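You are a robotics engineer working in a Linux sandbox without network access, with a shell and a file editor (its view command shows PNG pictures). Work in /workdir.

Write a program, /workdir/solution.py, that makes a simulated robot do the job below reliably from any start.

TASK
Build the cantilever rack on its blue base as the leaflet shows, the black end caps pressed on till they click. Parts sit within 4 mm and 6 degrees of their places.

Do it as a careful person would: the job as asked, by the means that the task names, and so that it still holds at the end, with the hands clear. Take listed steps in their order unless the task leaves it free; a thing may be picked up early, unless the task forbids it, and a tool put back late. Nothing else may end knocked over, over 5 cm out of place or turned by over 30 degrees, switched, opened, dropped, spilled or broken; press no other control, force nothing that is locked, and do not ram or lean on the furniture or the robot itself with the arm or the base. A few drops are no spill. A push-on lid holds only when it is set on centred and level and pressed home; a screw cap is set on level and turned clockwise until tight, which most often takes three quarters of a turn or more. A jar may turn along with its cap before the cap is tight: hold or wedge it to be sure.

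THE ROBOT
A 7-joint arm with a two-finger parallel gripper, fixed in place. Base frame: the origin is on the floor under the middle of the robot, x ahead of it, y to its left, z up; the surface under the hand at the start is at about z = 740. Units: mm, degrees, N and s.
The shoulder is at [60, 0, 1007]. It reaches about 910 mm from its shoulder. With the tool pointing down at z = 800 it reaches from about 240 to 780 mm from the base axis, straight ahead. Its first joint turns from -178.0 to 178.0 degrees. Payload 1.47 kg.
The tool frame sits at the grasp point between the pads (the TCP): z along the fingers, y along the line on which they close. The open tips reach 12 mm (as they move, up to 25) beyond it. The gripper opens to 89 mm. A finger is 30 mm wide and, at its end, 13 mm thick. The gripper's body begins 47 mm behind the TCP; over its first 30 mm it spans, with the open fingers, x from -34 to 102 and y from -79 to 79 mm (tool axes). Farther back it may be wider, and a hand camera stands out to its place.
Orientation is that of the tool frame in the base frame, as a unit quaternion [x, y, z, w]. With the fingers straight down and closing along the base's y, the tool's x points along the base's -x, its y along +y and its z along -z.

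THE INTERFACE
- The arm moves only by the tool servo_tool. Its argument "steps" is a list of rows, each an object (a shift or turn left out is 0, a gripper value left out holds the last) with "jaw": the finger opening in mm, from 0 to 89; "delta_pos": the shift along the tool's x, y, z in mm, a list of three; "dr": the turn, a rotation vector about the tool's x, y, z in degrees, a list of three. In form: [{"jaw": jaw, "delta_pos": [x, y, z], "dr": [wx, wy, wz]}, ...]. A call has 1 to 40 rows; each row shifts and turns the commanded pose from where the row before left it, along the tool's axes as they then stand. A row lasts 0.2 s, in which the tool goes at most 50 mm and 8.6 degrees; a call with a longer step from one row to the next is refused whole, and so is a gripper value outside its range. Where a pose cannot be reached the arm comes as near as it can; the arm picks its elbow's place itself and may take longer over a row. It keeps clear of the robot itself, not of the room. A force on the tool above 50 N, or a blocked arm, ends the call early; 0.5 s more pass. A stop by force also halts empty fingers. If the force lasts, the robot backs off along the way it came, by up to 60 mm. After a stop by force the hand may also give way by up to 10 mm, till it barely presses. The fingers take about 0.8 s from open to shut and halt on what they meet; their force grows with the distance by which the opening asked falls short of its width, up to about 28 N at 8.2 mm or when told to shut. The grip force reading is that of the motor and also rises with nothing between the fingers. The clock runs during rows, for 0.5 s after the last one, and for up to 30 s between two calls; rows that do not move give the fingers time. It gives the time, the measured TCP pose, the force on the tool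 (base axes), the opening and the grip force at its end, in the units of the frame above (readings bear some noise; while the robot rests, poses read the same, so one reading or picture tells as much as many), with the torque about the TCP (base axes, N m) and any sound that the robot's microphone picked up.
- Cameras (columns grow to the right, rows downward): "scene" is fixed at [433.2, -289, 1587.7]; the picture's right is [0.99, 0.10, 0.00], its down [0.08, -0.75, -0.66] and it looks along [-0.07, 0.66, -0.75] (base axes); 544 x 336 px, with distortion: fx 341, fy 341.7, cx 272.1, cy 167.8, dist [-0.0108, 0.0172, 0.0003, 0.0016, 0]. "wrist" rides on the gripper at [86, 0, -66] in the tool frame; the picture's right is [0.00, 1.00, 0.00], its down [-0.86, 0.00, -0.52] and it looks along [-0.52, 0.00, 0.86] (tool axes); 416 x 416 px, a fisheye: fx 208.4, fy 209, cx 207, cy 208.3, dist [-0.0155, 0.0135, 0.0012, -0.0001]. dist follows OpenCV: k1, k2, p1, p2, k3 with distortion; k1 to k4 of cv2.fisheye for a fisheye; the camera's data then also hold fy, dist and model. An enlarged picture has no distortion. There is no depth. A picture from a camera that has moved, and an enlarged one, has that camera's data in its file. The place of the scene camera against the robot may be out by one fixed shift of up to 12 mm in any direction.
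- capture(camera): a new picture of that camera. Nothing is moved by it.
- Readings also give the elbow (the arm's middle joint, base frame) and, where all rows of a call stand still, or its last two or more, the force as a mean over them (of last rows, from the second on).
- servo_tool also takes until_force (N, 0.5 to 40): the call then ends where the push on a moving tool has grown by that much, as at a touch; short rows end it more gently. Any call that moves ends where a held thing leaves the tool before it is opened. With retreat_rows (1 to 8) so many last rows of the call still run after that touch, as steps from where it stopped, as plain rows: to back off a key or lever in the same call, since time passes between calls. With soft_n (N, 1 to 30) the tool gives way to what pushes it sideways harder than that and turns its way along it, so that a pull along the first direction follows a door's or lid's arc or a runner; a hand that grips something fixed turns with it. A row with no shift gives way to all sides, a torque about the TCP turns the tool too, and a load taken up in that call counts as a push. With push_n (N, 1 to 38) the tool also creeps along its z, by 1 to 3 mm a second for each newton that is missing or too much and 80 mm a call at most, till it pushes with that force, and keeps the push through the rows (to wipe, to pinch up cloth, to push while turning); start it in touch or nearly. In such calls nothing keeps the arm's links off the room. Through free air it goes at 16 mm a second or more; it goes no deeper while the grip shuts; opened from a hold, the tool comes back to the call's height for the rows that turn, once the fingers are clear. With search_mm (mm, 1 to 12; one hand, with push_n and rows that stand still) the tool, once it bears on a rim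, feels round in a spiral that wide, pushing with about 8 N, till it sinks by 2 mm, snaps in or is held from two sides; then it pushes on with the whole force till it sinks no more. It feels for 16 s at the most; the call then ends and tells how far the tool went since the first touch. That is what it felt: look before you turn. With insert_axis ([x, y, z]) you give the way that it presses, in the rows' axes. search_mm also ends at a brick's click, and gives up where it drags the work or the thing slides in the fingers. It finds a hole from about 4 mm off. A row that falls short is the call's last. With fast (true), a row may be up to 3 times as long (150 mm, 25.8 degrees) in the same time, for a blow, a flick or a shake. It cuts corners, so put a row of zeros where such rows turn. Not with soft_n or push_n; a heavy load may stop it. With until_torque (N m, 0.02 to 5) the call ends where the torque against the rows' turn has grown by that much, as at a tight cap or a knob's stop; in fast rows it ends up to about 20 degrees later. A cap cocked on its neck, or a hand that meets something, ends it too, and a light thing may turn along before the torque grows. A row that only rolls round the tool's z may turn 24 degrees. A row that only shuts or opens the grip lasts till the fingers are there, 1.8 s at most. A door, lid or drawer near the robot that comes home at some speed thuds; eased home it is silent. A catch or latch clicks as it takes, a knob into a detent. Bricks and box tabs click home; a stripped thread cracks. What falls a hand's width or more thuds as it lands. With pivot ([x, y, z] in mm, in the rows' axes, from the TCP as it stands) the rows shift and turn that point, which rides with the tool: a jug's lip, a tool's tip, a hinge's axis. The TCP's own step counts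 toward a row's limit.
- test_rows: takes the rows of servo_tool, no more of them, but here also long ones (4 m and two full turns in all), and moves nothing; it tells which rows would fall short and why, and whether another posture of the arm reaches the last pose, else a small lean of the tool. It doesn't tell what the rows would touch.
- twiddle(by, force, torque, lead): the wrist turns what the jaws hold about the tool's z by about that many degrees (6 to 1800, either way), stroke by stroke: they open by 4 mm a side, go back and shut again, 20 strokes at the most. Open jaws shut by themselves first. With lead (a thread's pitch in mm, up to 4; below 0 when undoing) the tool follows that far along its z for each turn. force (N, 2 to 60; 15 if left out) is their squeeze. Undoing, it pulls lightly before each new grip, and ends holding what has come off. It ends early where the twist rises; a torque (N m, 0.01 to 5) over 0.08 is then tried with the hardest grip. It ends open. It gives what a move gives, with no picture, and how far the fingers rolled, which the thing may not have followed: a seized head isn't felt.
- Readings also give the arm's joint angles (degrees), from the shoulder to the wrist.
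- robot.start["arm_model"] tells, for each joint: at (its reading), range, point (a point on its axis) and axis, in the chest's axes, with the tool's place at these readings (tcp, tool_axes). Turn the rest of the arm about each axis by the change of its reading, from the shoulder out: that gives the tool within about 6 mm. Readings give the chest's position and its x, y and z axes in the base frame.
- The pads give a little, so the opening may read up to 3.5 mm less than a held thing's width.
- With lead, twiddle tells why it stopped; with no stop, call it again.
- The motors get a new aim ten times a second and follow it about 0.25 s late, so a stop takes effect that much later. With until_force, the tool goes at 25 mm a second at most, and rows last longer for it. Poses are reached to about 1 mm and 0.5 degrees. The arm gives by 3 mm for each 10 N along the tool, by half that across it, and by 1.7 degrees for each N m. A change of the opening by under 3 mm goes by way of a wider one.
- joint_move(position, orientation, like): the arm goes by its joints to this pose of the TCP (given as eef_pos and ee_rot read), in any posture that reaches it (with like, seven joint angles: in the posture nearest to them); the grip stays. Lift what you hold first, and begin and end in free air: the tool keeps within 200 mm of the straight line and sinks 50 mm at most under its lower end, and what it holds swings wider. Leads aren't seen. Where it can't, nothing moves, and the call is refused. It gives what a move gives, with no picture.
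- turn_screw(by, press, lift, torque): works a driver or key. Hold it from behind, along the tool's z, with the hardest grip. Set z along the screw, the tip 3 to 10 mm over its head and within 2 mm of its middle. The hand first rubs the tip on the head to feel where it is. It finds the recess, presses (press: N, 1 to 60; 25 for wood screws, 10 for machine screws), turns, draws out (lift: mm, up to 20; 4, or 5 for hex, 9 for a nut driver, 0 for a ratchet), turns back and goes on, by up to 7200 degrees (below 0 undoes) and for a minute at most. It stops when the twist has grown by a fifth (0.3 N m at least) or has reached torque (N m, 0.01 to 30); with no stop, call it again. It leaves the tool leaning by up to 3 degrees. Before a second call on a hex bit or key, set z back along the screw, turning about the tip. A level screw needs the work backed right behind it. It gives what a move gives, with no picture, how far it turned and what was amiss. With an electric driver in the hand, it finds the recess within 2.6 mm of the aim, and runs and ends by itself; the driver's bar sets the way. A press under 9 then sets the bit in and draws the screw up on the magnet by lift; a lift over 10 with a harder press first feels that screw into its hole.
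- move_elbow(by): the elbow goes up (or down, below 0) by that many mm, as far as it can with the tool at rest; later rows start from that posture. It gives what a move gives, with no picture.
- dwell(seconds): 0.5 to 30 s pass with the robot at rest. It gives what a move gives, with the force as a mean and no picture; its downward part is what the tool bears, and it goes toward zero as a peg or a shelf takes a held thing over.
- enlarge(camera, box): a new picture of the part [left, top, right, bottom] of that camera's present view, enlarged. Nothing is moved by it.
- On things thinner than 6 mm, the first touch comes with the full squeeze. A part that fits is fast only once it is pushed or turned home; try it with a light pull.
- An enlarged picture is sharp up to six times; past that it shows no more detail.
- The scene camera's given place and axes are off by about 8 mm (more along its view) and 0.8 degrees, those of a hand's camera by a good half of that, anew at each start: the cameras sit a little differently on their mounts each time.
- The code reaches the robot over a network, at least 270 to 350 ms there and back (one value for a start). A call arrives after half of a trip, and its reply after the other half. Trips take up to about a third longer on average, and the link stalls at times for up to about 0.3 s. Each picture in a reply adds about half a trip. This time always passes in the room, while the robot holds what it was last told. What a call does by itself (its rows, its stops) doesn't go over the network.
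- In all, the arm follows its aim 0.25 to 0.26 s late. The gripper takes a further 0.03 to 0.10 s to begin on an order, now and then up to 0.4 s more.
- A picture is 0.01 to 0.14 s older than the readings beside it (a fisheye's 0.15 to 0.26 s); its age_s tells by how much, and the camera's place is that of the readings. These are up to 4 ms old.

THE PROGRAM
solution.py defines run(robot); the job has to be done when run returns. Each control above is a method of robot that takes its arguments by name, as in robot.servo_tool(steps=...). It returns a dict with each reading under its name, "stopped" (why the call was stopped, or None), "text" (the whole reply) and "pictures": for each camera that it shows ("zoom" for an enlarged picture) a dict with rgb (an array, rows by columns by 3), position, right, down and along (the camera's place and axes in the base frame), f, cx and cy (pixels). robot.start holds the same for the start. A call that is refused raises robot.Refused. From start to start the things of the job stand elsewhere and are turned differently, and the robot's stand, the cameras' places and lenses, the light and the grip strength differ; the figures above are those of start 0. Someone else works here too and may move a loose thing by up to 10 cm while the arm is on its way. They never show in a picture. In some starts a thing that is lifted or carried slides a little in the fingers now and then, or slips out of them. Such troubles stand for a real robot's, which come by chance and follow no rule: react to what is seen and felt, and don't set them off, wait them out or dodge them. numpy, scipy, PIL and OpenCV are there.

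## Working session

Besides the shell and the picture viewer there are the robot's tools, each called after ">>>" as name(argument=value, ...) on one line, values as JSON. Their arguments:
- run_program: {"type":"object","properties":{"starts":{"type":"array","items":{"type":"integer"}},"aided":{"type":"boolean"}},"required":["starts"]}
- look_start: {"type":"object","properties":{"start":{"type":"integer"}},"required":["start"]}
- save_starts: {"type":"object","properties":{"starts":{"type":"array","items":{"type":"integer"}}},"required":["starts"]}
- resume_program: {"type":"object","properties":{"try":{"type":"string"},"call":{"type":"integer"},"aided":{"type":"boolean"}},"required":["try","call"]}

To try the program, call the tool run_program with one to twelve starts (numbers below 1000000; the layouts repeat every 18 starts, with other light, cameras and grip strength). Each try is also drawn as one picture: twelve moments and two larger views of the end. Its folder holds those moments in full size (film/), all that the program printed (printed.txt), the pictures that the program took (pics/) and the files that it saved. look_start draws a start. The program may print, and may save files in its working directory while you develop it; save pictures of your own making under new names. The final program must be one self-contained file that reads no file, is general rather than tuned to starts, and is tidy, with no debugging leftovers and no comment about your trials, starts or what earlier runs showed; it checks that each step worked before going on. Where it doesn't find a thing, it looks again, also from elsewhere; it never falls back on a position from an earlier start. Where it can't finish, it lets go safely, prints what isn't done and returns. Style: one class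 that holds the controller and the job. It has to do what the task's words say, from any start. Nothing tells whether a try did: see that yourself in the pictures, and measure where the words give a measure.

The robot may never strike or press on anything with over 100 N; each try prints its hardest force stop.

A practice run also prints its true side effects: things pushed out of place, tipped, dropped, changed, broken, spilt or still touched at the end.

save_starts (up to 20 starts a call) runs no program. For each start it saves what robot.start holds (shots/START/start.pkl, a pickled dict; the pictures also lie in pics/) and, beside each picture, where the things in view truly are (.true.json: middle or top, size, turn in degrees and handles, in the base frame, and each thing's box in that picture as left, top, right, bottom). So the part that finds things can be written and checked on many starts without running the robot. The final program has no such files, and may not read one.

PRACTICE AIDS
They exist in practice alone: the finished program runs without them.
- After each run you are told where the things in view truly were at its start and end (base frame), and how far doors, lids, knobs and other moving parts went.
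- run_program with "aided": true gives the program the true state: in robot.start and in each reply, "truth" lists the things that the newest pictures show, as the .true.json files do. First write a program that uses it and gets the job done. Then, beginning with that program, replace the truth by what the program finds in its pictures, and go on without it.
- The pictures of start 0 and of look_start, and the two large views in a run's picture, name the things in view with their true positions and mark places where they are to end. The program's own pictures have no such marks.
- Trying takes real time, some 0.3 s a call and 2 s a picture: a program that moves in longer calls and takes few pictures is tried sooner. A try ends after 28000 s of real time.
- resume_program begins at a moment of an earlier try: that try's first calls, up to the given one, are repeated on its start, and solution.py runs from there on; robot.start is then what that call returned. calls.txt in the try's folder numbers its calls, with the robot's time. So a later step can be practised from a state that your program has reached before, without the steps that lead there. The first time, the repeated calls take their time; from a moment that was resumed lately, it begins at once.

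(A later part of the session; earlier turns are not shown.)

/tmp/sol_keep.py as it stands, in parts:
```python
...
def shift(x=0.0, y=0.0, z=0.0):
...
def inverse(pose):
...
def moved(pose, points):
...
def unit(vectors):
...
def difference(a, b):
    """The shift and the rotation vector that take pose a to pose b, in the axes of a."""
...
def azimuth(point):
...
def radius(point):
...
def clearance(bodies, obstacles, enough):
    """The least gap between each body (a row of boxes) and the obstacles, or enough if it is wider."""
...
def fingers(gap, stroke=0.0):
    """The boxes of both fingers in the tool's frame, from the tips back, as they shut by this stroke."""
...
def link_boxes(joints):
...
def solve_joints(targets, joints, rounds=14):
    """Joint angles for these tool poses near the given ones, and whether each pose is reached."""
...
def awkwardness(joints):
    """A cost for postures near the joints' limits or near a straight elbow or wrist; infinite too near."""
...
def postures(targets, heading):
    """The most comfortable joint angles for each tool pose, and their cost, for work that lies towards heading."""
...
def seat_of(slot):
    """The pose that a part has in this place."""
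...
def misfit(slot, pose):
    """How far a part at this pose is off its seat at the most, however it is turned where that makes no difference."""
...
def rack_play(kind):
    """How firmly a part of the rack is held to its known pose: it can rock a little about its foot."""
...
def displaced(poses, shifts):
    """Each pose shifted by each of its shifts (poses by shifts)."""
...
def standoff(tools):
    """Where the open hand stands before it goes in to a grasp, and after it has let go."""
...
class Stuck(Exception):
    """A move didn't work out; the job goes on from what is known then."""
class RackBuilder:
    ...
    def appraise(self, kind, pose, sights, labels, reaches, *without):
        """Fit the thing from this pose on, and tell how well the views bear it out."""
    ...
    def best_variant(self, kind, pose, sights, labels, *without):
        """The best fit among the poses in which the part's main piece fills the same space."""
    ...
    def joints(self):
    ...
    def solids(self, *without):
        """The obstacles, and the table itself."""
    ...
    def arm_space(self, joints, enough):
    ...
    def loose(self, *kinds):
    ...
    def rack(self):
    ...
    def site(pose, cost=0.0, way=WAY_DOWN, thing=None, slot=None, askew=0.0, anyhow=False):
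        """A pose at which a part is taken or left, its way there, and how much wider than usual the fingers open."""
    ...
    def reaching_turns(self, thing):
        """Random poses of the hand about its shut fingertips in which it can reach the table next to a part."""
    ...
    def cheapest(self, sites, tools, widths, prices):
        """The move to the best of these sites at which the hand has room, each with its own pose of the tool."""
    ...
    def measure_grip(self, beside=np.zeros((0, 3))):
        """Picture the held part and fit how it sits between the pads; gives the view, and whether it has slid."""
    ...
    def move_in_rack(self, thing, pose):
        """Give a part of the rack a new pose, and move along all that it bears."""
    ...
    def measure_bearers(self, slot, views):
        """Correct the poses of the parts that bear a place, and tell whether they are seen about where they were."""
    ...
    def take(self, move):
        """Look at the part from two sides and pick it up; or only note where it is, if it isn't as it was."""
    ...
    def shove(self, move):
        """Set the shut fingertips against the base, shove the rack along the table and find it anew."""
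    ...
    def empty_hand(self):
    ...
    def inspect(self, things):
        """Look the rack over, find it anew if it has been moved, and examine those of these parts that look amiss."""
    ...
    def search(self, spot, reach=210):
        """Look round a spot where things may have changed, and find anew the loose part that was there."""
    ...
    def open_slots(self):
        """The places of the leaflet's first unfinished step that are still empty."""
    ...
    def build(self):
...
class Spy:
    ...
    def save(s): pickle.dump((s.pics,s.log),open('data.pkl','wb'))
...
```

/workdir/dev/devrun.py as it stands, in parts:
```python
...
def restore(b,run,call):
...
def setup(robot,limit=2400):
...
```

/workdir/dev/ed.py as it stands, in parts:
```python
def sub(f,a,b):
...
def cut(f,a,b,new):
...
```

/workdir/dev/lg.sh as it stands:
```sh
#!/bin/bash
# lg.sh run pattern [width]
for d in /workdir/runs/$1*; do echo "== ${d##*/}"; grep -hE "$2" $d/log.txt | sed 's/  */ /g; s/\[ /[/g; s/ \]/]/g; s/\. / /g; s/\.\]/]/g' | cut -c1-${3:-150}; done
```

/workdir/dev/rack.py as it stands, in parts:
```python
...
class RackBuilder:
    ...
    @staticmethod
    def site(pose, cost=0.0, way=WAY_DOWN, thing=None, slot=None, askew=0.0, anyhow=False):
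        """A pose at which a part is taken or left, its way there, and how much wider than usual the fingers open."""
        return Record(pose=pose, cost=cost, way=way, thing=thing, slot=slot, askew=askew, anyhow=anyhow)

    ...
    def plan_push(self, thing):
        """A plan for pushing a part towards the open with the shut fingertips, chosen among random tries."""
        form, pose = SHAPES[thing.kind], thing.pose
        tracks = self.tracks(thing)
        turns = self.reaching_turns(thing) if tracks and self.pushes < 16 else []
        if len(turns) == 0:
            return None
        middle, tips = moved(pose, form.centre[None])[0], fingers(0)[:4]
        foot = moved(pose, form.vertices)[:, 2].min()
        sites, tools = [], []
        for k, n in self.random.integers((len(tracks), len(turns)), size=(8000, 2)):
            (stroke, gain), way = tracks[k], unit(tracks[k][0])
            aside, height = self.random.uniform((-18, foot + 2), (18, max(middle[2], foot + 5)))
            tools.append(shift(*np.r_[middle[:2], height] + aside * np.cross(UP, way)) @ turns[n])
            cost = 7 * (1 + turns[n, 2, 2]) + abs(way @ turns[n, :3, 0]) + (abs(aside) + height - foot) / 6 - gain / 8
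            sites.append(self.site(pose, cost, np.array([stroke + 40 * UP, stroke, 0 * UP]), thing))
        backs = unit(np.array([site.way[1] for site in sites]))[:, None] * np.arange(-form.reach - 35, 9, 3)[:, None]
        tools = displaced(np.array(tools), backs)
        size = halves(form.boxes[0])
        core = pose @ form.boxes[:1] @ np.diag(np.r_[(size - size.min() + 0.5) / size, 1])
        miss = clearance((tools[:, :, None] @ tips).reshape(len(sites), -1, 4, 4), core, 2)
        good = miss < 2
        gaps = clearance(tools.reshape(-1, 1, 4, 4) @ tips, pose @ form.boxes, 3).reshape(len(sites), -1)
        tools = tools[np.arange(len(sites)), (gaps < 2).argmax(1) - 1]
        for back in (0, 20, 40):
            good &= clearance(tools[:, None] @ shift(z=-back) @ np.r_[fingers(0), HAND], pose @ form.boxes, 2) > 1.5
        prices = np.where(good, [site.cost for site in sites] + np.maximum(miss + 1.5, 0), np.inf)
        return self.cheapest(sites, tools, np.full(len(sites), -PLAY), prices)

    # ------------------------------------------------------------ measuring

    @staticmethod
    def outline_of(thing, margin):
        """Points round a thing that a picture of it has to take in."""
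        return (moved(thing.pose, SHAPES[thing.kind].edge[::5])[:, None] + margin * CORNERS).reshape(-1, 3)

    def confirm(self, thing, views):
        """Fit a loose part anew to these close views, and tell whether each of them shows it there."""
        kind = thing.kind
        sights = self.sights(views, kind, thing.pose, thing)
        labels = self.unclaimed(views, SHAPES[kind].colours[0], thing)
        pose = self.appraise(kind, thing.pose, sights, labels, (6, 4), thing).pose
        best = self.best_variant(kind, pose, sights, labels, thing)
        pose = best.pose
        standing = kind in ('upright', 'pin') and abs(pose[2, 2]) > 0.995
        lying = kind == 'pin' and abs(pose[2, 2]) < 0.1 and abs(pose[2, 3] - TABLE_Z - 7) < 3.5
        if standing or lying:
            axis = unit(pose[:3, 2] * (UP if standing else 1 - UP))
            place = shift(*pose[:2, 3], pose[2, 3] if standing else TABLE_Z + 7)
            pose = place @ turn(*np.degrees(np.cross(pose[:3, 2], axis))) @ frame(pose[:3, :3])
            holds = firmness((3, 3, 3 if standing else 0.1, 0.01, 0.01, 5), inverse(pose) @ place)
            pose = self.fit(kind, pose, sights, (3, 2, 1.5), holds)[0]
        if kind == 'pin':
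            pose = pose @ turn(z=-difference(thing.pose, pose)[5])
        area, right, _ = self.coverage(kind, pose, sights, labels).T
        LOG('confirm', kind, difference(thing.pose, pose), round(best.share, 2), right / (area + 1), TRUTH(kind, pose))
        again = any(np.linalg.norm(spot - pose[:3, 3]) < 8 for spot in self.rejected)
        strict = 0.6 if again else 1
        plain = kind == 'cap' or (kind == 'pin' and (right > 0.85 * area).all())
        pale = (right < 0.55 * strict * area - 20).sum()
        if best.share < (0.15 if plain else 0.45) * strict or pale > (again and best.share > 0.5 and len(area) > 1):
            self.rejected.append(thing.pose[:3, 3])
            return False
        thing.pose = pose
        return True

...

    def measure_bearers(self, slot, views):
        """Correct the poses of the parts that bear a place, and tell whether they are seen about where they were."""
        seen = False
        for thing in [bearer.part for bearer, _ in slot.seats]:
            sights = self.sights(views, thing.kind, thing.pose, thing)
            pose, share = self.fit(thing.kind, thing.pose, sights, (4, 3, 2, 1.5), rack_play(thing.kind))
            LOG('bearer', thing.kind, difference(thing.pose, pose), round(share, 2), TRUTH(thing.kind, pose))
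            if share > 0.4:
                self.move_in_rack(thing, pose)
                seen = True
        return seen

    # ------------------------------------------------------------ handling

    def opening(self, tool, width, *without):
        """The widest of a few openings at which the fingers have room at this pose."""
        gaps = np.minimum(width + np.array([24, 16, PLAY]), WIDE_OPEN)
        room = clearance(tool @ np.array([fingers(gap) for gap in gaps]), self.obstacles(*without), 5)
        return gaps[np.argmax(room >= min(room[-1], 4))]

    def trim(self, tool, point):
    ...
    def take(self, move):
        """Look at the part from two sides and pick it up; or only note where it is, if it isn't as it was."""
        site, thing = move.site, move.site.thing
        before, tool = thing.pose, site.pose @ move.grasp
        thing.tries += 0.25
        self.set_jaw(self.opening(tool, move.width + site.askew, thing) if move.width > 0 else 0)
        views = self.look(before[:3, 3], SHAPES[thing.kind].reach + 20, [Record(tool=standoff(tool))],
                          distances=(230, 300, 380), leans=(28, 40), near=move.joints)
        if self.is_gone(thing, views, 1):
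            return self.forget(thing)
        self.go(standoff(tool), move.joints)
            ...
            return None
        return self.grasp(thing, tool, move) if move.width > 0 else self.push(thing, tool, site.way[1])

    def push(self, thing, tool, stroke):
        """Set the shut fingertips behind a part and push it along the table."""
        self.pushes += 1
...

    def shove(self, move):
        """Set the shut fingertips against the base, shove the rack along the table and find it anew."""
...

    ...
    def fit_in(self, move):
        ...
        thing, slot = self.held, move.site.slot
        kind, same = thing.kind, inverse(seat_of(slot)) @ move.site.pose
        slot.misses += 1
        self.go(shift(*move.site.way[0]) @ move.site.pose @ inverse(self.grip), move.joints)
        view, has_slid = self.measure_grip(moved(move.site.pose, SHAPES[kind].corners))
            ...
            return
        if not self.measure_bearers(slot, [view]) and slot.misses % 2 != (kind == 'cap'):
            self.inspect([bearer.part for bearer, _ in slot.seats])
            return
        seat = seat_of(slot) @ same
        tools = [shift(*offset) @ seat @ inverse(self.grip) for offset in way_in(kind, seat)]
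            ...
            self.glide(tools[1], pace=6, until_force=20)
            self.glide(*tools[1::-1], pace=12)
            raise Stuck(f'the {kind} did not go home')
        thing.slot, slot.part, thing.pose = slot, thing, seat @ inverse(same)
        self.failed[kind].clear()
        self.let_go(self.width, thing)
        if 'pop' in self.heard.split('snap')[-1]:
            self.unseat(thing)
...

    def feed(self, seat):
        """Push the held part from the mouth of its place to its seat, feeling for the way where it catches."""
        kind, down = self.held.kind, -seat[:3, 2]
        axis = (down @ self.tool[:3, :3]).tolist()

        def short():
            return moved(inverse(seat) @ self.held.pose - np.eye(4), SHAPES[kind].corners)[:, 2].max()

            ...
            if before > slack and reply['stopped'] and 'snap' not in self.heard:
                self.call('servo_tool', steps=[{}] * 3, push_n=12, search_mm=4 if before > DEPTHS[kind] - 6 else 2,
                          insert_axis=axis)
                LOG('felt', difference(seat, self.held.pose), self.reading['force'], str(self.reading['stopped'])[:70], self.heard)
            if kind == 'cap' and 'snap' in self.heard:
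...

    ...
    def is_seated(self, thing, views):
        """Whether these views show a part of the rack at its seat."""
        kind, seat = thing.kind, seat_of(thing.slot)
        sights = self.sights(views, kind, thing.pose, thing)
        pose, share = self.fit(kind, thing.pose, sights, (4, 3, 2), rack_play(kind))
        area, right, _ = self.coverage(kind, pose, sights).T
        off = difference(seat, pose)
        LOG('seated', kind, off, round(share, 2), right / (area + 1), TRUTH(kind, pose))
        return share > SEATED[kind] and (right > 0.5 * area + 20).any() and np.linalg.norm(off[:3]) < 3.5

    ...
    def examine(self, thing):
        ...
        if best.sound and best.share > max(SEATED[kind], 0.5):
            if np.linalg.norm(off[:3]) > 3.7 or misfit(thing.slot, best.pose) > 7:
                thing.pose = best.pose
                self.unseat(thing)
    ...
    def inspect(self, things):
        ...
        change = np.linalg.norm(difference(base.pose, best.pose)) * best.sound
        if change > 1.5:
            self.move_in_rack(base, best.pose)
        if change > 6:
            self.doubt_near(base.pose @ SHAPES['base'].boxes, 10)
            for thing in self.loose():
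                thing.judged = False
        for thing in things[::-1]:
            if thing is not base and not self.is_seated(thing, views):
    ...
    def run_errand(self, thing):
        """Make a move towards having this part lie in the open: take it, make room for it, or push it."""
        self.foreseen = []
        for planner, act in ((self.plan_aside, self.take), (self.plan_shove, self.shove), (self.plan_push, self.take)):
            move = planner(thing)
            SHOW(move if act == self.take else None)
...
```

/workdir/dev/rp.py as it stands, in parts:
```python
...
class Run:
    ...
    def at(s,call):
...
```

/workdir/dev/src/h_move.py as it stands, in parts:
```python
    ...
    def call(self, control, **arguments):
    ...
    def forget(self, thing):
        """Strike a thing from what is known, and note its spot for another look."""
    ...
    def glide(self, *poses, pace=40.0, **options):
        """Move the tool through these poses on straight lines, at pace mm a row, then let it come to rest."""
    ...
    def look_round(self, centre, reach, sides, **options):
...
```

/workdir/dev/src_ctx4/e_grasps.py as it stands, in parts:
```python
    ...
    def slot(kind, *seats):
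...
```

>>> resume_program(try="038_start609", call=219, aided=true)

```text
start 609: the program ran to its end; ended at 1019 s after 285 calls; force stops 0; side effects: cant arm is still touched; picture: runs/040_start609/film.png
truly, at the start (base frame, mm): blue rack base middle [350.0, -270.0, 771.0], turned -90.0 degrees; blue upright middle [452.0, -548.0, 878.0], turned 39.0 degrees; blue upright middle [565.0, -638.0, 860.0], turned 96.0 degrees; orange arm middle [488.0, 131.0, 750.0], turned 40.0 degrees; yellow stop pin middle [232.0, -541.0, 759.0], turned 171.0 degrees; orange arm middle [217.0, -273.0, 750.0], turned 0.0 degrees; yellow stop pin middle [502.0, -427.0, 759.0], turned 95.0 degrees; orange arm middle [336.0, 120.0, 750.0], turned 150.0 degrees; yellow stop pin middle [582.0, -499.0, 759.0], turned -22.0 degrees; orange arm middle [454.0, -106.0, 774.0], turned 44.0 degrees; yellow stop pin middle [351.0, -671.0, 759.0], turned 16.0 degrees; orange arm middle [559.0, 65.0, 750.0], turned 176.0 degrees; yellow stop pin middle [339.0, -407.0, 759.0], turned -7.0 degrees; orange arm middle [384.0, -101.0, 759.0], turned 50.0 degrees; yellow stop pin middle [229.0, -508.0, 759.0], turned -131.0 degrees; green back tie middle [500.0, -281.0, 762.0], turned -98.0 degrees
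truly, at the end (base frame, mm): blue rack base middle [353.0, -268.0, 771.0], turned -92.0 degrees; blue upright middle [405.0, -180.0, 882.0], turned -92.0 degrees; blue upright middle [400.0, -359.0, 882.0], turned -92.0 degrees; orange arm middle [303.0, -180.0, 844.0], turned -90.0 degrees; yellow stop pin middle [232.0, -541.0, 759.0], turned 171.0 degrees; orange arm middle [217.0, -273.0, 750.0], turned 0.0 degrees; orange arm middle [338.0, -357.0, 798.0], turned -92.0 degrees; yellow stop pin middle [582.0, -499.0, 759.0], turned -22.0 degrees; orange arm middle [454.0, -106.0, 774.0], turned 44.0 degrees; yellow stop pin middle [351.0, -671.0, 759.0], turned 16.0 degrees; orange arm middle [559.0, 65.0, 750.0], turned 176.0 degrees; yellow stop pin middle [339.0, -407.0, 759.0], turned -7.0 degrees; orange arm middle [384.0, -101.0, 759.0], turned 50.0 degrees; yellow stop pin middle [229.0, -508.0, 759.0], turned -131.0 degrees; green back tie middle [423.0, -270.0, 816.0], turned -92.0 degrees; green back tie middle [423.0, -270.0, 916.0], turned -92.0 degrees
wo sides;  7s
tie (2, 2) 4 in 25 felt [ 0.2 -1.3 -1.2  0.  -0.1 -0.5] [-0.2, -0.8, -2.1]  it sank and bears again, or is held from two sides;  7s
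tie (-2, 2) 4 in 25 felt [-0.2 -1.3  4.3 -1.2 -0.5 -0.5] [-1.1, -0.1, 0.6]  it sank and bears again, or is held from two sides;  7s
    then -1
tie (0, 3.5) 4 in 25 felt [ 0.  -1.2 -1.1 -0.4  0.1 -0.3] [0.1, -0.3, 0.2]  it sank and bears again, or is held from two sides;  8s
tie (2.8, 0) 3 in 25 felt [ 0.4 -1.7 -0.9 -0.1  0.  -0.5] [1.2, -0.7, -2.1]  it sank and bears again, or is held from two sides;  6s
tie (-2.8, 0) 3 in 22 felt [-0.8 -1.5 -1.1 -0.5  0.4 -0.2] [1.4, -0.7, -1.9]  it sank and bears again, or is held from two sides;  8s
tie (0, 2.5) 3 in 26 felt [ 0.2  2.9 23.1  0.  -0.4  2.7] [1.5, -0.9, -0.6]  it sank and bears again, or is held from two sides;  9s
    then 24
arm (2.8, 0) 4 in 20 felt [ 1.4 -0.6 10.3  0.9  0.   0.2] [-0.1, 1.2, -0.4]  it sank and bears again, or is held from two sides;  4s
    then 7
arm (-2.8, 0) 4 in 20 felt [-0.2 -0.6  5.4  1.1  0.   0.2] [1.2, -0.7, 0.8]  it sank and bears again, or is held from two sides;  14s
    then 6
arm (0, -2.5) 4 in 9 felt [ 0.5 -2.9  1.7  1.8 -0.2 -0.4] [-0.4, 0.6, 0.2]  it sank and bears again, or is held from two sides;  8s
    then -9
arm (2, -2) 4 in 8 felt [ 1.2 -1.6  2.   2.1 -0.6  0.1] [0.7, 0.4, 0.6]  it sank and bears again, or is held from two sides;  6s
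    then -5
arm (-2, -2) 4 in -1 felt [-0.9 -2.4 -1.5  0.9 -0.1 -0.4] [3.5, -2.8, -2.4] : the force on the tool changed by as much as was ask 0s
arm (0, -3.5) 4 in 28 felt [ -0.1   0.7 -12.7   8.    0.    0. ] [-0.9, 0.0, -0.4]  it sank and bears again, or is held from two sides;  12s
arm (2.8, 0) 4 in 15 felt [  0.9   3.5 -17.4   9.1   0.4   1.5] [0.8, 0.7, 0.2]  it sank and bears again, or is held from two sides;  9s
arm (-2.8, 0) 4 in -1 felt [-0.6  0.2 -0.8 -0.  -0.4 -0.2] [1.1, -4.2, -1.2] : the force on the tool changed by as much as was ask 0s
arm (0, -2.5) 4 in 21 felt [ 0.5 -0.   9.7  0.8  0.5  0.4] [0.4, -1.3, 0.2]  it sank and bears again, or is held from two sides;  4s
    then -1
arm (2, -2) 4 in 23 felt [-0.1  0.1 -0.9  0.3 -1.1 -1.1] [0.5, 0.3, 0.0]  it sank and bears again, or is held from two sides;  8s
arm (-2, -2) 4 in -1 felt [-0.4  0.1 -1.1  0.3 -0.  -0.2] [1.3, -1.5, 0.5] : the force on the tool changed by as much as was ask 0s
arm (0, -3.5) 4 in 6 felt [ -0.5  -0.2 -10.2   5.    0.2  -1. ] [-0.8, -0.6, -2.4]  it sank and bears again, or is held from two sides;  6s
```

```bash
cd /workdir/dev; export OMP_NUM_THREADS=1 OPENBLAS_NUM_THREADS=1; cat > /tmp/e.py <<'E'
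from ed import *
sub('j','''                self.call('servo_tool', steps=[{}] * 3, push_n=12, search_mm=4 if before > DEPTHS[kind] - 6 else 2,
                          insert_axis=axis)
''','''                at_mouth = before > DEPTHS[kind] - 6
                push = 12 if kind not in ('arm', 'tie') else 4 if at_mouth else 7
                self.call('servo_tool', steps=[{}] * 3, push_n=push, search_mm=4 if at_mouth else 2, insert_axis=axis)
''')
sub('j','''        """Push the held part from the mouth of its place to its seat, feeling for the way where it catches."""
''','''        """Push the held part from the mouth of its place to its seat, feeling for the way where it catches.

        Arms and ties feel with less force, as their hooks lever them round between the pads.
        """
''')
cut('j','    def measure_bearers(self','    # ------------------------------------------------------------ handling','''    def measure_in_rack(self, thing, views):
        """Correct the pose of a part of the rack, and tell whether it is seen about where it was."""
        sights = self.sights(views, thing.kind, thing.pose, thing)
        pose, share = self.fit(thing.kind, thing.pose, sights, (4, 3, 2, 1.5), rack_play(thing.kind))
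        LOG('bearer', thing.kind, difference(thing.pose, pose), round(share, 2), TRUTH(thing.kind, pose))
        if share > 0.4:
            self.move_in_rack(thing, pose)
        return share > 0.4

''')
sub('j','''        kind, same = thing.kind, inverse(seat_of(slot)) @ move.site.pose
''','''        kind, same = thing.kind, inverse(seat_of(slot)) @ move.site.pose
        bearers = [bearer.part for bearer, _ in slot.seats]
''')
sub('j','''        if not self.measure_bearers(slot, [view]) and slot.misses % 2 != (kind == 'cap'):
            self.inspect([bearer.part for bearer, _ in slot.seats])
            return
''','''        seen = [self.measure_in_rack(bearer, [view]) for bearer in bearers]
        if not any(seen) and slot.misses % 2 != (kind == 'cap'):
            self.inspect(bearers)
            return
''')
sub('j','''            self.glide(*tools[1::-1], pace=12)
            raise Stuck(f'the {kind} did not go home')
        thing.slot, slot.part, thing.pose = slot, thing, seat @ inverse(same)
''','''            self.glide(*tools[1::-1], pace=12)
            self.measure_grip()
            self.inspect(bearers)
            raise Stuck(f'the {kind} did not go home')
        thing.slot, slot.part, thing.pose, slot.misses = slot, thing, seat @ inverse(same), 0
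''')
sub('j','''        best = self.best_variant(kind, pose, sights, labels, thing)
        pose = best.pose
''','''        best = self.appraise(kind, pose, sights, labels, (4, 3, 2), thing)
        if not any(misfit(slot, pose) < 15 for slot in self.open_slots() if slot.kind == kind):
            best = self.best_variant(kind, pose, sights, labels, thing)
        pose = best.pose
''')
sub('k','''        kind, seat = thing.kind, seat_of(thing.slot)
        if any(bearer is thing.slot for other in self.rack() for bearer, _ in other.slot.seats):
            return
        self.empty_hand()
        views = self.look_round(seat[:3, 3], SHAPES[kind].reach + 35, 3, distances=(240, 320, 400), leans=(35, 50, 65))
''','''        kind, spot = thing.kind, thing.pose[:3, 3]
        if any(bearer is thing.slot for other in self.rack() for bearer, _ in other.slot.seats):
            return
        self.empty_hand()
        views = self.look_round(spot, SHAPES[kind].reach + 35, 3, distances=(240, 320, 400), leans=(35, 50, 65))
        for bearer, _ in thing.slot.seats:
            self.measure_in_rack(bearer.part, views)
        seat = seat_of(thing.slot)
''')
sub('k','''            if np.linalg.norm(off[:3]) > 3.7 or misfit(thing.slot, best.pose) > 7:
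''','''            if off[2] > 3.5 or np.linalg.norm(off[:3]) > 6.5 or misfit(thing.slot, best.pose) > 9:
''')
sub('k','''        if change > 1.5:
            self.move_in_rack(base, best.pose)
''','''        if change > 1.5:
            base.pose = best.pose
            for thing in rack[1:]:
                thing.pose = seat_of(thing.slot)
        for thing in rack[1:3]:
            self.measure_in_rack(thing, views)
''')
sub('k','''        for planner, act in ((self.plan_aside, self.take), (self.plan_shove, self.shove), (self.plan_push, self.take)):
''','''        for planner, act in ((self.plan_aside, self.take), (self.plan_shove, self.shove), (self.plan_push, self.take),
                             (self.plan_drag, self.take)):
''')
sub('k','take it, make room for it, or push it."""','take it, make room for it, push it or drag it."""')
sub('i','''askew=0.0, anyhow=False):''','''askew=0.0, anyhow=False, dragged=False):''')
sub('i','''askew=askew, anyhow=anyhow)''','''askew=askew, anyhow=anyhow, dragged=dragged)''')
sub('i','''        return self.cheapest(sites, tools, np.full(len(sites), -PLAY), prices)
''','''        return self.cheapest(sites, tools, np.full(len(sites), -PLAY), prices)

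    def plan_drag(self, thing):
        """A plan for dragging a low part towards the open under the shut fingertips, chosen among random tries."""
        form, pose = SHAPES[thing.kind], thing.pose
        top = moved(pose, form.vertices)[:, 2].max()
        tracks = self.tracks(thing) if top < TABLE_Z + 32 and self.pushes < 16 else []
        turns = self.reaching_turns(thing) if tracks else []
        if len(turns) == 0:
            return None
        turns = self.random.choice(turns, 4000)
        corners = moved(turns[:, None] @ fingers(0)[:2], CORNERS).reshape(len(turns), -1, 3)
        lowest = corners[..., 2:] < 2
        aside = self.random.uniform(-4, 4, (len(turns), 3)) * (1, 1, 0)
        places = np.r_[(pose @ form.boxes[0])[:2, 3], top + 5] + aside - (corners * lowest).sum(1) / lowest.sum(1)
        sites = [self.site(pose, -gain / 8, np.array([stroke + 40 * UP, stroke, 0 * UP]), thing, dragged=True)
                 for stroke, gain in (tracks[k] for k in self.random.integers(len(tracks), size=len(turns)))]
        prices = [site.cost for site in sites] + 7 * turns[:, 2, 2] + np.linalg.norm(aside, axis=1) / 2
        return self.cheapest(sites, displaced(turns, places[:, None])[:, 0], np.full(len(sites), -PLAY), prices)
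''')
sub('j','''self.push(thing, tool, site.way[1])''','''self.push(thing, tool, site)''')
cut('j','    def push(self, thing','    def shove(self','''    def push(self, thing, tool, site):
        """Set the shut fingertips behind a part or on it, and move it along the table."""
        stroke = site.way[1]
        self.pushes += 1
        if not self.glide(tool @ shift(z=-40), tool, until_force=6)['stopped']:
            if site.dragged and self.glide(shift(z=-14) @ tool, pace=2, until_force=3)['stopped']:
                self.glide(shift(z=-1.5) @ self.tool)
                LOG('pressed', (self.tool - tool)[:3, 3], self.reading['force'])
            self.glide(shift(*stroke) @ self.tool, pace=5, until_force=8 + 8 * site.dragged)
            LOG('pushed', (self.tool - tool)[:3, 3], self.reading['force'], self.reading['stopped'])
        thing.pose = shift(*(self.tool - tool)[:2, 3]) @ thing.pose
        back = 8 * UP if site.dragged else -3 * unit(stroke)
        self.glide(shift(*back) @ self.tool, shift(*back + 60 * UP) @ self.tool, pace=15)
        self.forget(thing)

''')
E
PYTHONPATH=. python3 /tmp/e.py; grep -n "measure_bearers" src/*.py; grep -n "def check" -A14 src/h_move.py; grep -n "def call" -A24 src/h_move.py; ./lg.sh 037_start310 "STUCK|errand|search" 100 | tail -8;  ./lg.sh 037_start312 "STUCK|errand|search" 100 | tail -8
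```

```text
168:    def check(self, reply):
169-        """A move that was to be free and was stopped has met something that isn't known."""
170-        if reply['stopped']:
171-            self.doubts.append(self.tool[:3, 3].copy())
172-            raise Stuck(f"a move was stopped: {reply['stopped']}")
173-
174-    def travel(self, goal):
175-        """Go to this posture by a free way."""
176-        direct = True
177-        for effort in (1, 1, 2, 3):
178-            try:
179-                for joints in self.route(goal, direct, effort):
180-                    self.swing_to(joints)
181-                    if (joints == goal).all():
182-                        return
3:    def call(self, control, **arguments):
4-        reply = getattr(self.robot, control)(**arguments)
5-        self.resting = control in ('dwell', 'enlarge')
6-        self.heard += str(reply.get('heard', ''))
7-        if 'eef_pos' in reply:
8-            self.reading = reply
9-            self.tool = frame(Rotation.from_quat(reply['ee_rot']).as_matrix(), reply['eef_pos'] - self.bias)
10-            self.carry_along()
11-            if self.held and (reply['finger_gap'] < 3 or 'left the tool' in str(reply['stopped'])):
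12-                lost, self.held = self.held, None
13-                self.forget(lost)
14-                raise Stuck(f'the {lost.kind} slipped out of the fingers')
15-        return reply
16-
17-    def forget(self, thing):
18-        """Strike a thing from what is known, and note its spot for another look."""
19-        self.things.remove(thing)
20-        self.doubts.append(thing.pose[:3, 3].copy())
21-        if thing.slot:
22-            thing.slot.part = None
23-
24-    def loose_near(self, boxes, reach, *without):
25-        return [thing for thing in self.loose() if thing not in without
26-                and clearance((thing.pose @ SHAPES[thing.kind].boxes)[None], boxes, reach)[0] < reach]
27-
700 1353s search [242.1 573.7 1059.1] []
700 1353s errand cap [358.9 815.7 749.4]
856 1646s errand cap [359.3 816.9 748.8]
956 1818s errand cap [359 817.3 748.8]
1054 2018s errand cap [359.5 816.7 748.9]
1154 2170s errand cap [359.1 817.3 748.8]
1252 2296s errand cap [359.4 816.6 749]
1349 2423s errand cap [359.5 816.7 748.9]
1103 2152s search [798 498 746] []
1103 2153s errand cap [796.8 500.5 752.4]
1209 2264s search [798 498 746] []
1209 2264s errand cap [796.8 500.5 752.5]
1315 2364s search [798 498 746] []
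1315 2365s errand cap [796.6 500.7 752.4]
1422 2451s search [798 498 746] []
1422 2452s errand cap [796.9 500.8 752.5]
```

```bash
cd /workdir/dev; export OMP_NUM_THREADS=1 OPENBLAS_NUM_THREADS=1; cat > /tmp/e.py <<'E'
from ed import *
sub('j','''        best = self.appraise(kind, pose, sights, labels, (4, 3, 2), thing)
        if not any(misfit(slot, pose) < 15 for slot in self.open_slots() if slot.kind == kind):
            best = self.best_variant(kind, pose, sights, labels, thing)
''','''        if any(misfit(slot, pose) < 15 for slot in self.open_slots() if slot.kind == kind):
            best = self.appraise(kind, pose, sights, labels, (4, 3, 2), thing)
        else:
            best = self.best_variant(kind, pose, sights, labels, thing)
''')
E
PYTHONPATH=. python3 /tmp/e.py; cat > q.py <<'E'
from rp import *
for n,c,k in (('038_start314',571,'tie'),('037_start310',856,'cap'),('037_start312',1209,'cap')):
    r=Run(n); b=r.at(c); b.__dict__.setdefault('uneven',[])
    th=max(b.loose(k),key=lambda t:radius(t.pose[:3,3])); t0=time.time()
    m=b.plan_drag(th); print(n,th.pose[2].round(2),len(b.tracks(th)),len(b.reaching_turns(th)),'%.1fs'%(time.time()-t0))
    if m: print('  ',m.site.way[1].round(),(m.site.pose@m.grasp).round(2)[:3,2:].T,m.joints.round(),m.cost)
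E
python3 q.py; sed -n '/^def in_reach/,/^def postures/p' src/c_robot.py; sed -n '/^def awkwardness/,/^def /p' src/c_robot.py
```

```text
038_start314 [  0.     1.     0.   747.72] 10 4853 2.9s
   [-19. -23.   0.] [[ -0.33   0.26  -0.91]
 [644.18 231.72 785.88]] [ 15.  57.  -0.  60.  20.  79. -43.] 0.21685835606390982
037_start310 [ -0.    -0.     1.   748.81] 59 1005 2.4s
037_start312 [ -0.    1.    0.  752.5] 59 353 2.3s
def in_reach(targets):
    return np.linalg.norm(targets[:, :3, 3] - 247 * targets[:, :3, 2] - SHOULDER, axis=1) < 725


def postures(targets, heading):
def awkwardness(joints):
    """A cost for postures near the joints' limits or near a straight elbow or wrist; infinite too near."""
    spare = np.minimum(joints - JOINT_LOW, JOINT_HIGH - joints).min(1)
    cost = (np.maximum(30 - spare, 0) / 12) ** 2 + (np.maximum(55 - joints[:, 3], 0) / 15) ** 2
    cost += (np.maximum(22 - joints[:, 5], 0) / 12) ** 2 + (joints[:, 2] / 45) ** 2
    cost += (np.maximum(-35 - joints[:, 1], 0) / 15) ** 2 + (joints[:, 4] / 150) ** 2
    return np.where((spare > 7) & (joints[:, 3] > 30) & (joints[:, 5] > 4), cost, np.inf)


def in_reach(targets):
```

```bash
cd /workdir/dev; export OMP_NUM_THREADS=1 OPENBLAS_NUM_THREADS=1; cat > q.py <<'E'
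from rp import *
for n,c,k in (('037_start310',856,'cap'),('037_start312',1209,'cap')):
    r=Run(n); b=r.at(c); b.__dict__.setdefault('uneven',[])
    th=max(b.loose(k),key=lambda t:radius(t.pose[:3,3]))
    def cheapest(sites,tools,widths,prices):
        J,pr=postures(tools,b.heading); ok=np.flatnonzero(np.isfinite(pr)); print(n,'reach',len(ok),J[ok][:4].round(), pr[ok][:4])
        T=tools[ok]
        for name,P in (('standoff',standoff(T)),('inward',T@shift(z=-40)),('way0',np.array([shift(*sites[i].way[0])@tools[i] for i in ok])),('way1',np.array([shift(*sites[i].way[1])@tools[i] for i in ok]))):
            th_,re=solve_joints(P,J[ok],5); print('  ',name,re.sum(),(re&np.isfinite(awkwardness(th_))).sum(),(clearance(P[:,None]@HAND,b.solids(th),5)>2).sum(),(b.arm_space(th_,15)>12).sum(),(re&np.isfinite(awkwardness(th_))&(b.arm_space(th_,15)>12)).sum())
        print('  arm',np.sort(b.arm_space(J[ok],40))[::-1][[0,len(ok)//4,len(ok)//2]], [(t.kind,round(clearance(link_boxes(J[ok][:1]),t.pose@SHAPES[t.kind].boxes,50)[0])) for t in b.things if clearance(link_boxes(J[ok][:1]),t.pose@SHAPES[t.kind].boxes,50)[0]<40])
    b.cheapest=cheapest; b.plan_drag(th)
E
python3 q.py
```

```text
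037_start310 reach 2622 [[  62.   78.   20.   44. -120.   21.  114.]
 [  79.   83.  -20.   34.  -20.   25.   48.]
 [  79.   80.  -20.   42.   53.   13.  152.]
 [  64.   84.   20.   32.  -42.   24. -152.]] [1.4  2.21 1.97 3.04]
   standoff 2622 2577 2574 55 55
   inward 2622 2597 2563 0 0
   way0 2613 2458 2557 10 10
   way1 2587 2329 2532 0 0
  arm [ -4.32 -26.63 -37.93] [('upright', 21), ('upright', 15), ('tie', -21), ('arm', 9), ('arm', 28), ('arm', 17), ('arm', -25), ('pin', 37), ('pin', -23), ('pin', 3), ('pin', 30), ('pin', -2), ('cap', 22)]
037_start312 reach 422 [[  22.   94.   60.   30. -143.   34.  100.]
 [  18.   98.   62.   31.  -33.    5.  -39.]
 [  29.   86.   21.   33.   30.    7.  -47.]
 [  30.   86.   20.   32. -117.   27.  111.]] [5.61 7.27 3.88 3.2 ]
   standoff 422 218 422 40 5
   inward 422 225 422 0 0
   way0 412 245 422 19 8
   way1 387 220 422 4 4
  arm [-40.16 -55.22 -61.63] [('base', 37), ('tie', -25), ('tie', 30), ('arm', -70), ('arm', -35), ('arm', -15), ('cap', 4), ('pin', -6), ('pin', -64), ('upright', -40), ('pin', -25)]
```

```bash
cd /workdir/dev; cat > mkres.py <<'E'
import sys
run,call,lim,until=sys.argv[1:5]
open('/workdir/solution.py','w').write('''import sys; sys.path.insert(0,'/workdir/dev')
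from devrun import *
def run(robot):
    s,b=setup(robot,%s); reading=b.reading; restore(b,'%s',%s); b.reading=reading; b.heading=azimuth(b.table.top[:3,3])
    s.start.setdefault('pictures',{})['wrist']=robot.capture(camera='wrist')['pictures']['wrist']
    adv=b.advance
    b.advance=lambda:False if %s else adv()
    try: b.build()
    except Exception: traceback.print_exc(file=sys.stdout)
    s.save()
'''%(lim,run,call,until))
E
python3 mkres.py 038_start314 475 420 "len(b.rack())>=5"
```

```text
(no output)
```

>>> resume_program(try="038_start314", call=475, aided=true)

```text
start 314: the program ran to its end; ended at 1322 s after 238 calls; force stops 0; side effects: none; picture: runs/041_start314/film.png
truly, at the start (base frame, mm): blue rack base middle [507.0, 226.0, 771.0], turned -87.0 degrees; blue upright middle [547.0, -153.0, 860.0], turned 35.0 degrees; blue upright middle [611.0, 192.0, 765.0], turned 159.0 degrees; orange arm middle [562.0, 548.0, 765.0], turned -95.0 degrees; yellow stop pin middle [394.0, 262.0, 759.0], turned -116.0 degrees; orange arm middle [467.0, 645.0, 755.0], turned -81.0 degrees; yellow stop pin middle [612.0, -193.0, 759.0], turned -78.0 degrees; orange arm middle [409.0, 491.0, 759.0], turned 98.0 degrees; yellow stop pin middle [406.0, 91.0, 759.0], turned -84.0 degrees; orange arm middle [689.0, 598.0, 750.0], turned 2.0 degrees; yellow stop pin middle [537.0, 344.0, 747.0], turned 101.0 degrees; orange arm middle [577.0, 476.0, 774.0], turned -112.0 degrees; yellow stop pin middle [731.0, -64.0, 759.0], turned 84.0 degrees; orange arm middle [555.0, 379.0, 754.0], turned 89.0 degrees; yellow stop pin middle [395.0, 227.0, 759.0], turned 81.0 degrees; green back tie middle [788.0, 129.0, 747.0], turned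 -104.0 degrees
truly, at the end (base frame, mm): blue rack base middle [507.0, 217.0, 771.0], turned -86.0 degrees; blue upright middle [563.0, 132.0, 882.0], turned -86.0 degrees; blue upright middle [416.0, 335.0, 752.0], turned -62.0 degrees; orange arm middle [562.0, 549.0, 765.0], turned -95.0 degrees; yellow stop pin middle [394.0, 262.0, 759.0], turned -116.0 degrees; orange arm middle [467.0, 645.0, 755.0], turned -81.0 degrees; yellow stop pin middle [612.0, -193.0, 759.0], turned -78.0 degrees; orange arm middle [409.0, 491.0, 759.0], turned 97.0 degrees; yellow stop pin middle [406.0, 91.0, 759.0], turned -84.0 degrees; orange arm middle [669.0, -326.0, 763.0], turned -146.0 degrees; yellow stop pin middle [387.0, -196.0, 747.0], turned 148.0 degrees; orange arm middle [578.0, 476.0, 774.0], turned -112.0 degrees; yellow stop pin middle [731.0, -64.0, 759.0], turned 84.0 degrees; orange arm middle [468.0, -261.0, 750.0], turned -19.0 degrees; yellow stop pin middle [395.0, 227.0, 759.0], turned 81.0 degrees; green back tie middle [577.0, 224.0, 912.0], turned -86.0 degrees
```

```bash
cd /workdir/dev; cut -c1-170 ../runs/041_start314/log.txt | grep -v " trim \| holder " | head -40
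```

```text
105 136s search [336. 222. 781.] ['tie']
114 146s search [ 342. -120.  774.] ['tie']
116 149s ODD {'heard': 'thud'}
126 156s search [510. 510. 788.] []
126 156s stock [] [('cap', array([367., -35., 750.]), ''), ('cap', array([713., 100., 750.]), '')]
135 162s search [ 623.8  196.9 1059. ] []
135 166s plan tie 20.7 [543. 369. 753.] [-7. 25. 13.] [-0.7 -0.7 -0. ] [ 50.  49.   0.  82. -46.  65. 124.] 
143 172s confirm tie [-0.5 -0.4 -0.3  1.6 -0.1 -0.3] 0.76 [0.9 1. ] T[-0.9  0.1 -0. ] tilt 93/90
147 175s took [ 0.3  0.2 -0.3  0.2 -0.2 -0. ] 15.2 24.0
151 179s grip tie  [-0.6 -0.8  1.1  0.7] 0.67 0.71 0.67 T[-0.3  0.2 -0.3] tilt 92/92 G[-21.  12.  13.]
151 180s plan down 15.2 [ 504. -150.  840.] [-6. 24. 12.] [-0.7 -0.7 -0. ] [ -7.   3.  -0. 146. -86.  36. -47.] 
157 188s grip tie SLID [ 6.1 -0.6  4.6 -1. ] 0.35 0.72 0.77 T[ 1.2 -1.1  0. ] tilt 91/91 G[-17.  13.  17.]
157 189s plan down 15.1 [ 504. -150.  840.] [ 1. 23. 12.] [-0.7 -0.7  0. ] [ -7.   2.   0. 145. -83.  36. -51.] 
160 192s grip tie  [ 0.3 -0.1  0.4 -0.4] 0.77 0.78 0.75 T[ 1.9 -1.5 -0.2] tilt 90/90 G[-18.  14.  17.]
162 194s down [-0.4  0.1 -0.1  0.  -0.  -0.1] [-0.2  0.9  0.6]
164 196s plan tie 6.6 [ 504. -150.  840.] [36.  0. 34.] [ 0.  0. -1.] [-54.  21.  -0. 145.  99.  88.  14.] 
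178 205s search [ 504.1 -149.9  840. ] []
178 206s plan tie 19.7 [ 555. -253.  747.] [ 4. 24. 13.] [-0.3 -1.   0. ] [-31.  39.  -0.  93.   9.  61.  28.] 
185 210s confirm tie [-0.3  0.6  0.5  0.5  0.   0.1] 0.93 [1. 1.] T[ 0.1 -0.1  0.4] tilt 90/90
188 212s took [-0.7  0.2  0.4  0.  -0.2  0. ] 15.1 24.3
192 219s grip tie  [ 1.  -0.9  0.2  0.2] 0.70 0.77 0.88 T[-0.4 -0.6  0.3] tilt 90/90 G[  3. -13.  24.]
192 220s plan down 16.6 [ 504. -150.  840.] [ 4. 24. 14.] [-0.3 -1.   0. ] [  10.   15.   -0.  147. -100.   71.  161.] 
196 225s grip tie  [ 0.7 -0.8 -1.5  0.8] 0.48 0.71 0.82 T[ 0.3 -0.6  0.4] tilt 90/90 G[  2. -13.  24.]
198 228s down [ 0.4 -0.1  0.4 -0.1 -0.1  0.3] [ 0.8  1.3 -0.7]
210 236s search [ 467.7 -260.9  750.1] []
210 237s plan tie 6.6 [ 504. -150.  840.] [36.  0. 34.] [ 0.  0. -1.] [-54.  21.  -0. 144.  99.  88.  14.] 
218 242s confirm tie [ 1.3 -0.3  0.6  0.3  0.1  0. ] 0.86 [0.8 0.9] T[-0.8 -0.8  1.3] tilt 90/90
222 244s took [ 0.2  0.6 -0.   0.2 -0.2  0.3] 14.7 24.2
226 248s grip tie SLID [ 1.3 -1.1  1.9 -1.3] 0.52 0.68 0.73 T[-0.5 -1.3  2.6] tilt 91/90 G[37.  0. 34.]
226 248s plan tie 1.0 [576. 222. 917.] [38.  1. 36.] [-0.  0. -1.] [ 19.  16.  -0. 100.   1.  64. -76.] 
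230 254s grip tie  [-0.6 -0.  -1.8  2.1] 0.64 0.74 0.81 T[ 0.1 -1.6  2.8] tilt 1/1 G[37.  0. 34.]
230 254s bearer upright [ 0.3 -1.1  0.   0.4  0.1 -0.1] 0.06 T?
230 254s bearer upright [-0.4 -0.6 -0.1  0.2 -0.2  0. ] 0.73 T[-0.6 -0.7  0.3] tilt 0/1
233 258s in [ 0.2 -0.7 -3.7  0.1 -0.6  0.1] [-0.4  0.8  0.2] stopped in row 12: 
237 260s seated tie [ 0.3 -0.2 -0.2  0.1  0.  -0.1] 0.8 [0.8] T[-1.4 -1.8  4.8] tilt 1/3
237 260s END ['arm', 'arm']
```

```bash
cd /workdir/dev; export OMP_NUM_THREADS=1 OPENBLAS_NUM_THREADS=1; python3 - <<'E'
from rp import *
r=Run('041_start314')
for k in (0,1,5,50,96,104,110,113,114,115,116,117,120,126,134):
    l=r.L[k]; T=l.get('truth') or []
    print(k+1,l['call'],l.get('eef_pos'),l.get('heard'),str(l.get('stopped'))[:30],[(x['name'][-4:],np.round(x['centre']).tolist(),round(x['tilt'])) for x in T if x['name'].endswith(('tie','upright'))])
E
python3 show.py 041_start314:110,113,119
```

```text
1 joint_move [232.5, 281.9, 1232.9] None None [('ight', [563.0, 132.0, 882.0], 1), ('ight', [416.0, 335.0, 752.0], 90), (' tie', [257.0, 277.0, 1166.0], 52)]
2 dwell [232.5, 282.0, 1233.1] None None [('ight', [563.0, 132.0, 882.0], 1), ('ight', [416.0, 335.0, 752.0], 90), (' tie', [257.0, 277.0, 1166.0], 52)]
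6 enlarge None None None [('ight', [563.0, 132.0, 882.0], 1), ('ight', [416.0, 335.0, 752.0], 90), (' tie', [432.0, 91.0, 1176.0], 58)]
51 enlarge None None None [('ight', [563.0, 132.0, 882.0], 1), ('ight', [416.0, 335.0, 752.0], 90), (' tie', [403.0, -124.0, 1047.0], 62)]
97 joint_move [354.2, 284.9, 1051.9] None None [('ight', [563.0, 132.0, 882.0], 1), ('ight', [416.0, 335.0, 752.0], 90), (' tie', [336.0, 255.0, 984.0], 87)]
105 enlarge None None None [('ight', [563.0, 132.0, 882.0], 1), ('ight', [416.0, 335.0, 752.0], 90), (' tie', [242.0, 277.0, 958.0], 86)]
111 enlarge None None None [('ight', [563.0, 132.0, 882.0], 1), ('ight', [416.0, 335.0, 752.0], 90), (' tie', [361.0, -138.0, 985.0], 88)]
114 enlarge None None None [('ight', [563.0, 132.0, 882.0], 1), ('ight', [416.0, 335.0, 752.0], 90), (' tie', [299.0, -250.0, 1030.0], 92)]
115 joint_move [581.9, -58.1, 1075.8] None None [('ight', [563.0, 132.0, 882.0], 1), ('ight', [416.0, 335.0, 752.0], 90), (' tie', [557.0, -28.0, 1010.0], 83)]
116 joint_move [624.4, 197.1, 1058.9] thud the held thing left the tool;  [('ight', [563.0, 132.0, 882.0], 1), ('ight', [416.0, 335.0, 752.0], 90), (' tie', [546.0, 371.0, 762.0], 90)]
117 joint_move [510.3, 369.6, 1079.3] None None [('ight', [563.0, 132.0, 882.0], 1), ('ight', [416.0, 335.0, 752.0], 90), (' tie', [544.0, 368.0, 753.0], 90)]
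118 joint_move [462.7, 362.7, 1015.5] None None [('ight', [563.0, 132.0, 882.0], 1), ('ight', [416.0, 335.0, 752.0], 90), (' tie', [544.0, 368.0, 753.0], 90)]
121 joint_move [420.7, 562.4, 1040.8] None None [('ight', [563.0, 132.0, 882.0], 1), ('ight', [416.0, 335.0, 752.0], 90), (' tie', [544.0, 368.0, 753.0], 90)]
127 joint_move [417.2, 243.0, 1147.0] None None [('ight', [563.0, 132.0, 882.0], 1), ('ight', [416.0, 335.0, 752.0], 90), (' tie', [544.0, 368.0, 753.0], 90)]
135 enlarge None None None [('ight', [563.0, 132.0, 882.0], 1), ('ight', [416.0, 335.0, 752.0], 90), (' tie', [544.0, 368.0, 753.0], 90)]
```

View /workdir/runs/041_start314/film.png

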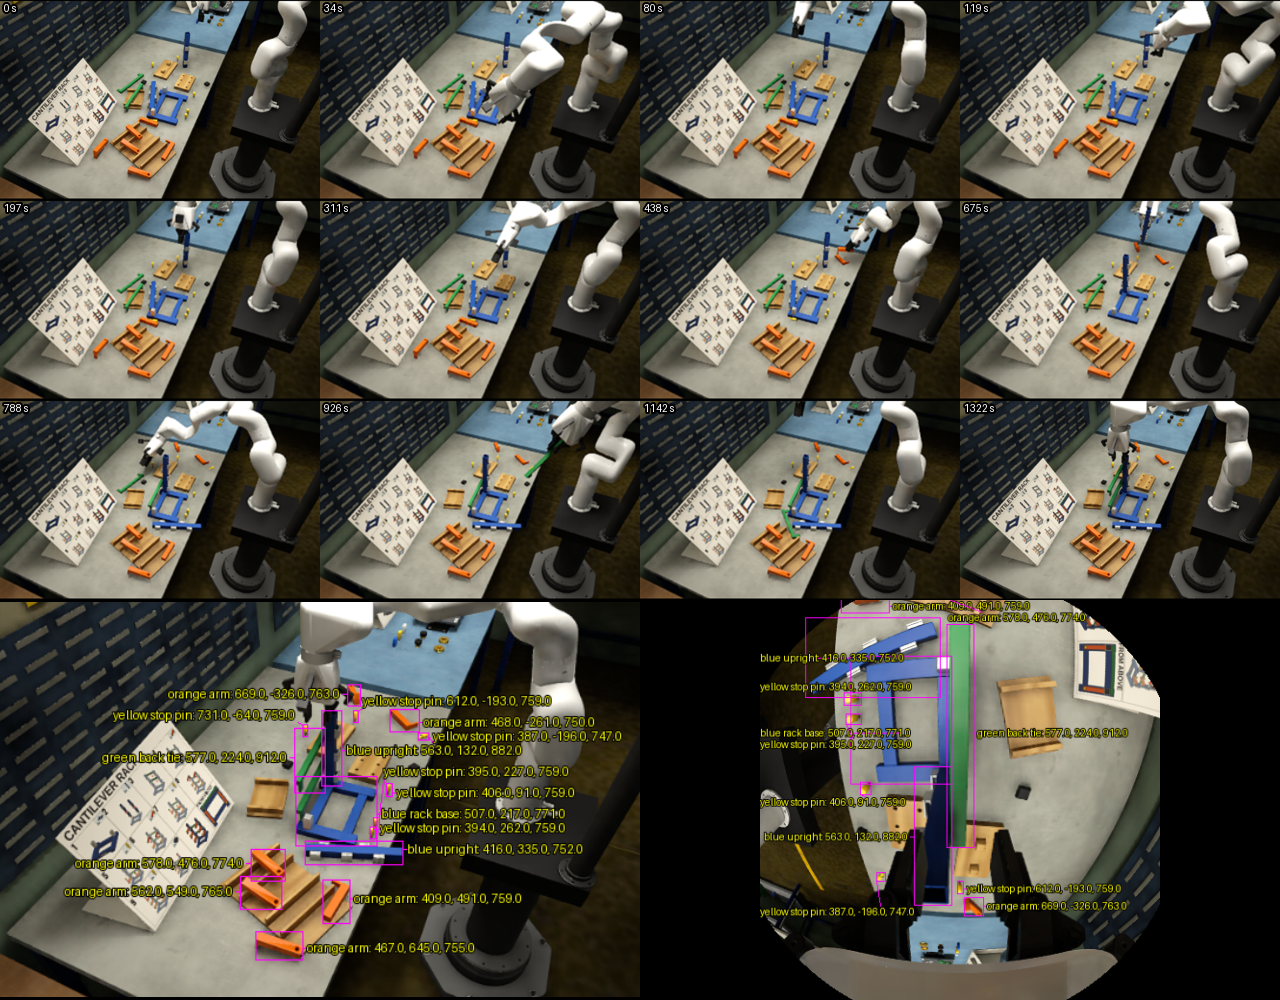

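```bash
cd /workdir/dev; python3 mkres.py 038_start609 219 330 "len(b.rack())>=4"; python3 - <<'E'
s=open('/workdir/solution.py').read()
s=s.replace("    try: b.build()\n","""    try:
        b.build()
        flat=lambda k:[t for t in b.loose(k) if moved(t.pose,SHAPES[k].vertices)[:,2].max()<TABLE_Z+32]
        for k,n in (('tie',0),('cap',0),('arm',0),('tie',0),('cap',1)):
            if len(flat(k))<=n: print('no',k); continue
            t=flat(k)[n]; p=t.pose[:3,3].copy()
            for _ in range(3):
                m=b.plan_drag(t)
                if not m: print('no plan',k); break
                rack.SHOW(m); b.take(m)
                if t not in b.things: break
            while b.doubts: b.search(b.doubts.pop())
            if m: print(k,'stroke',m.site.way[1].round(),'tool z',(m.site.pose@m.grasp)[:3,2].round(2),'moved',min((x.pose[:3,3]-p for x in b.loose(k)),key=np.linalg.norm).round(),flush=True)
""")
open('/workdir/solution.py','w').write(s)
E
```

```text
(no output)
```

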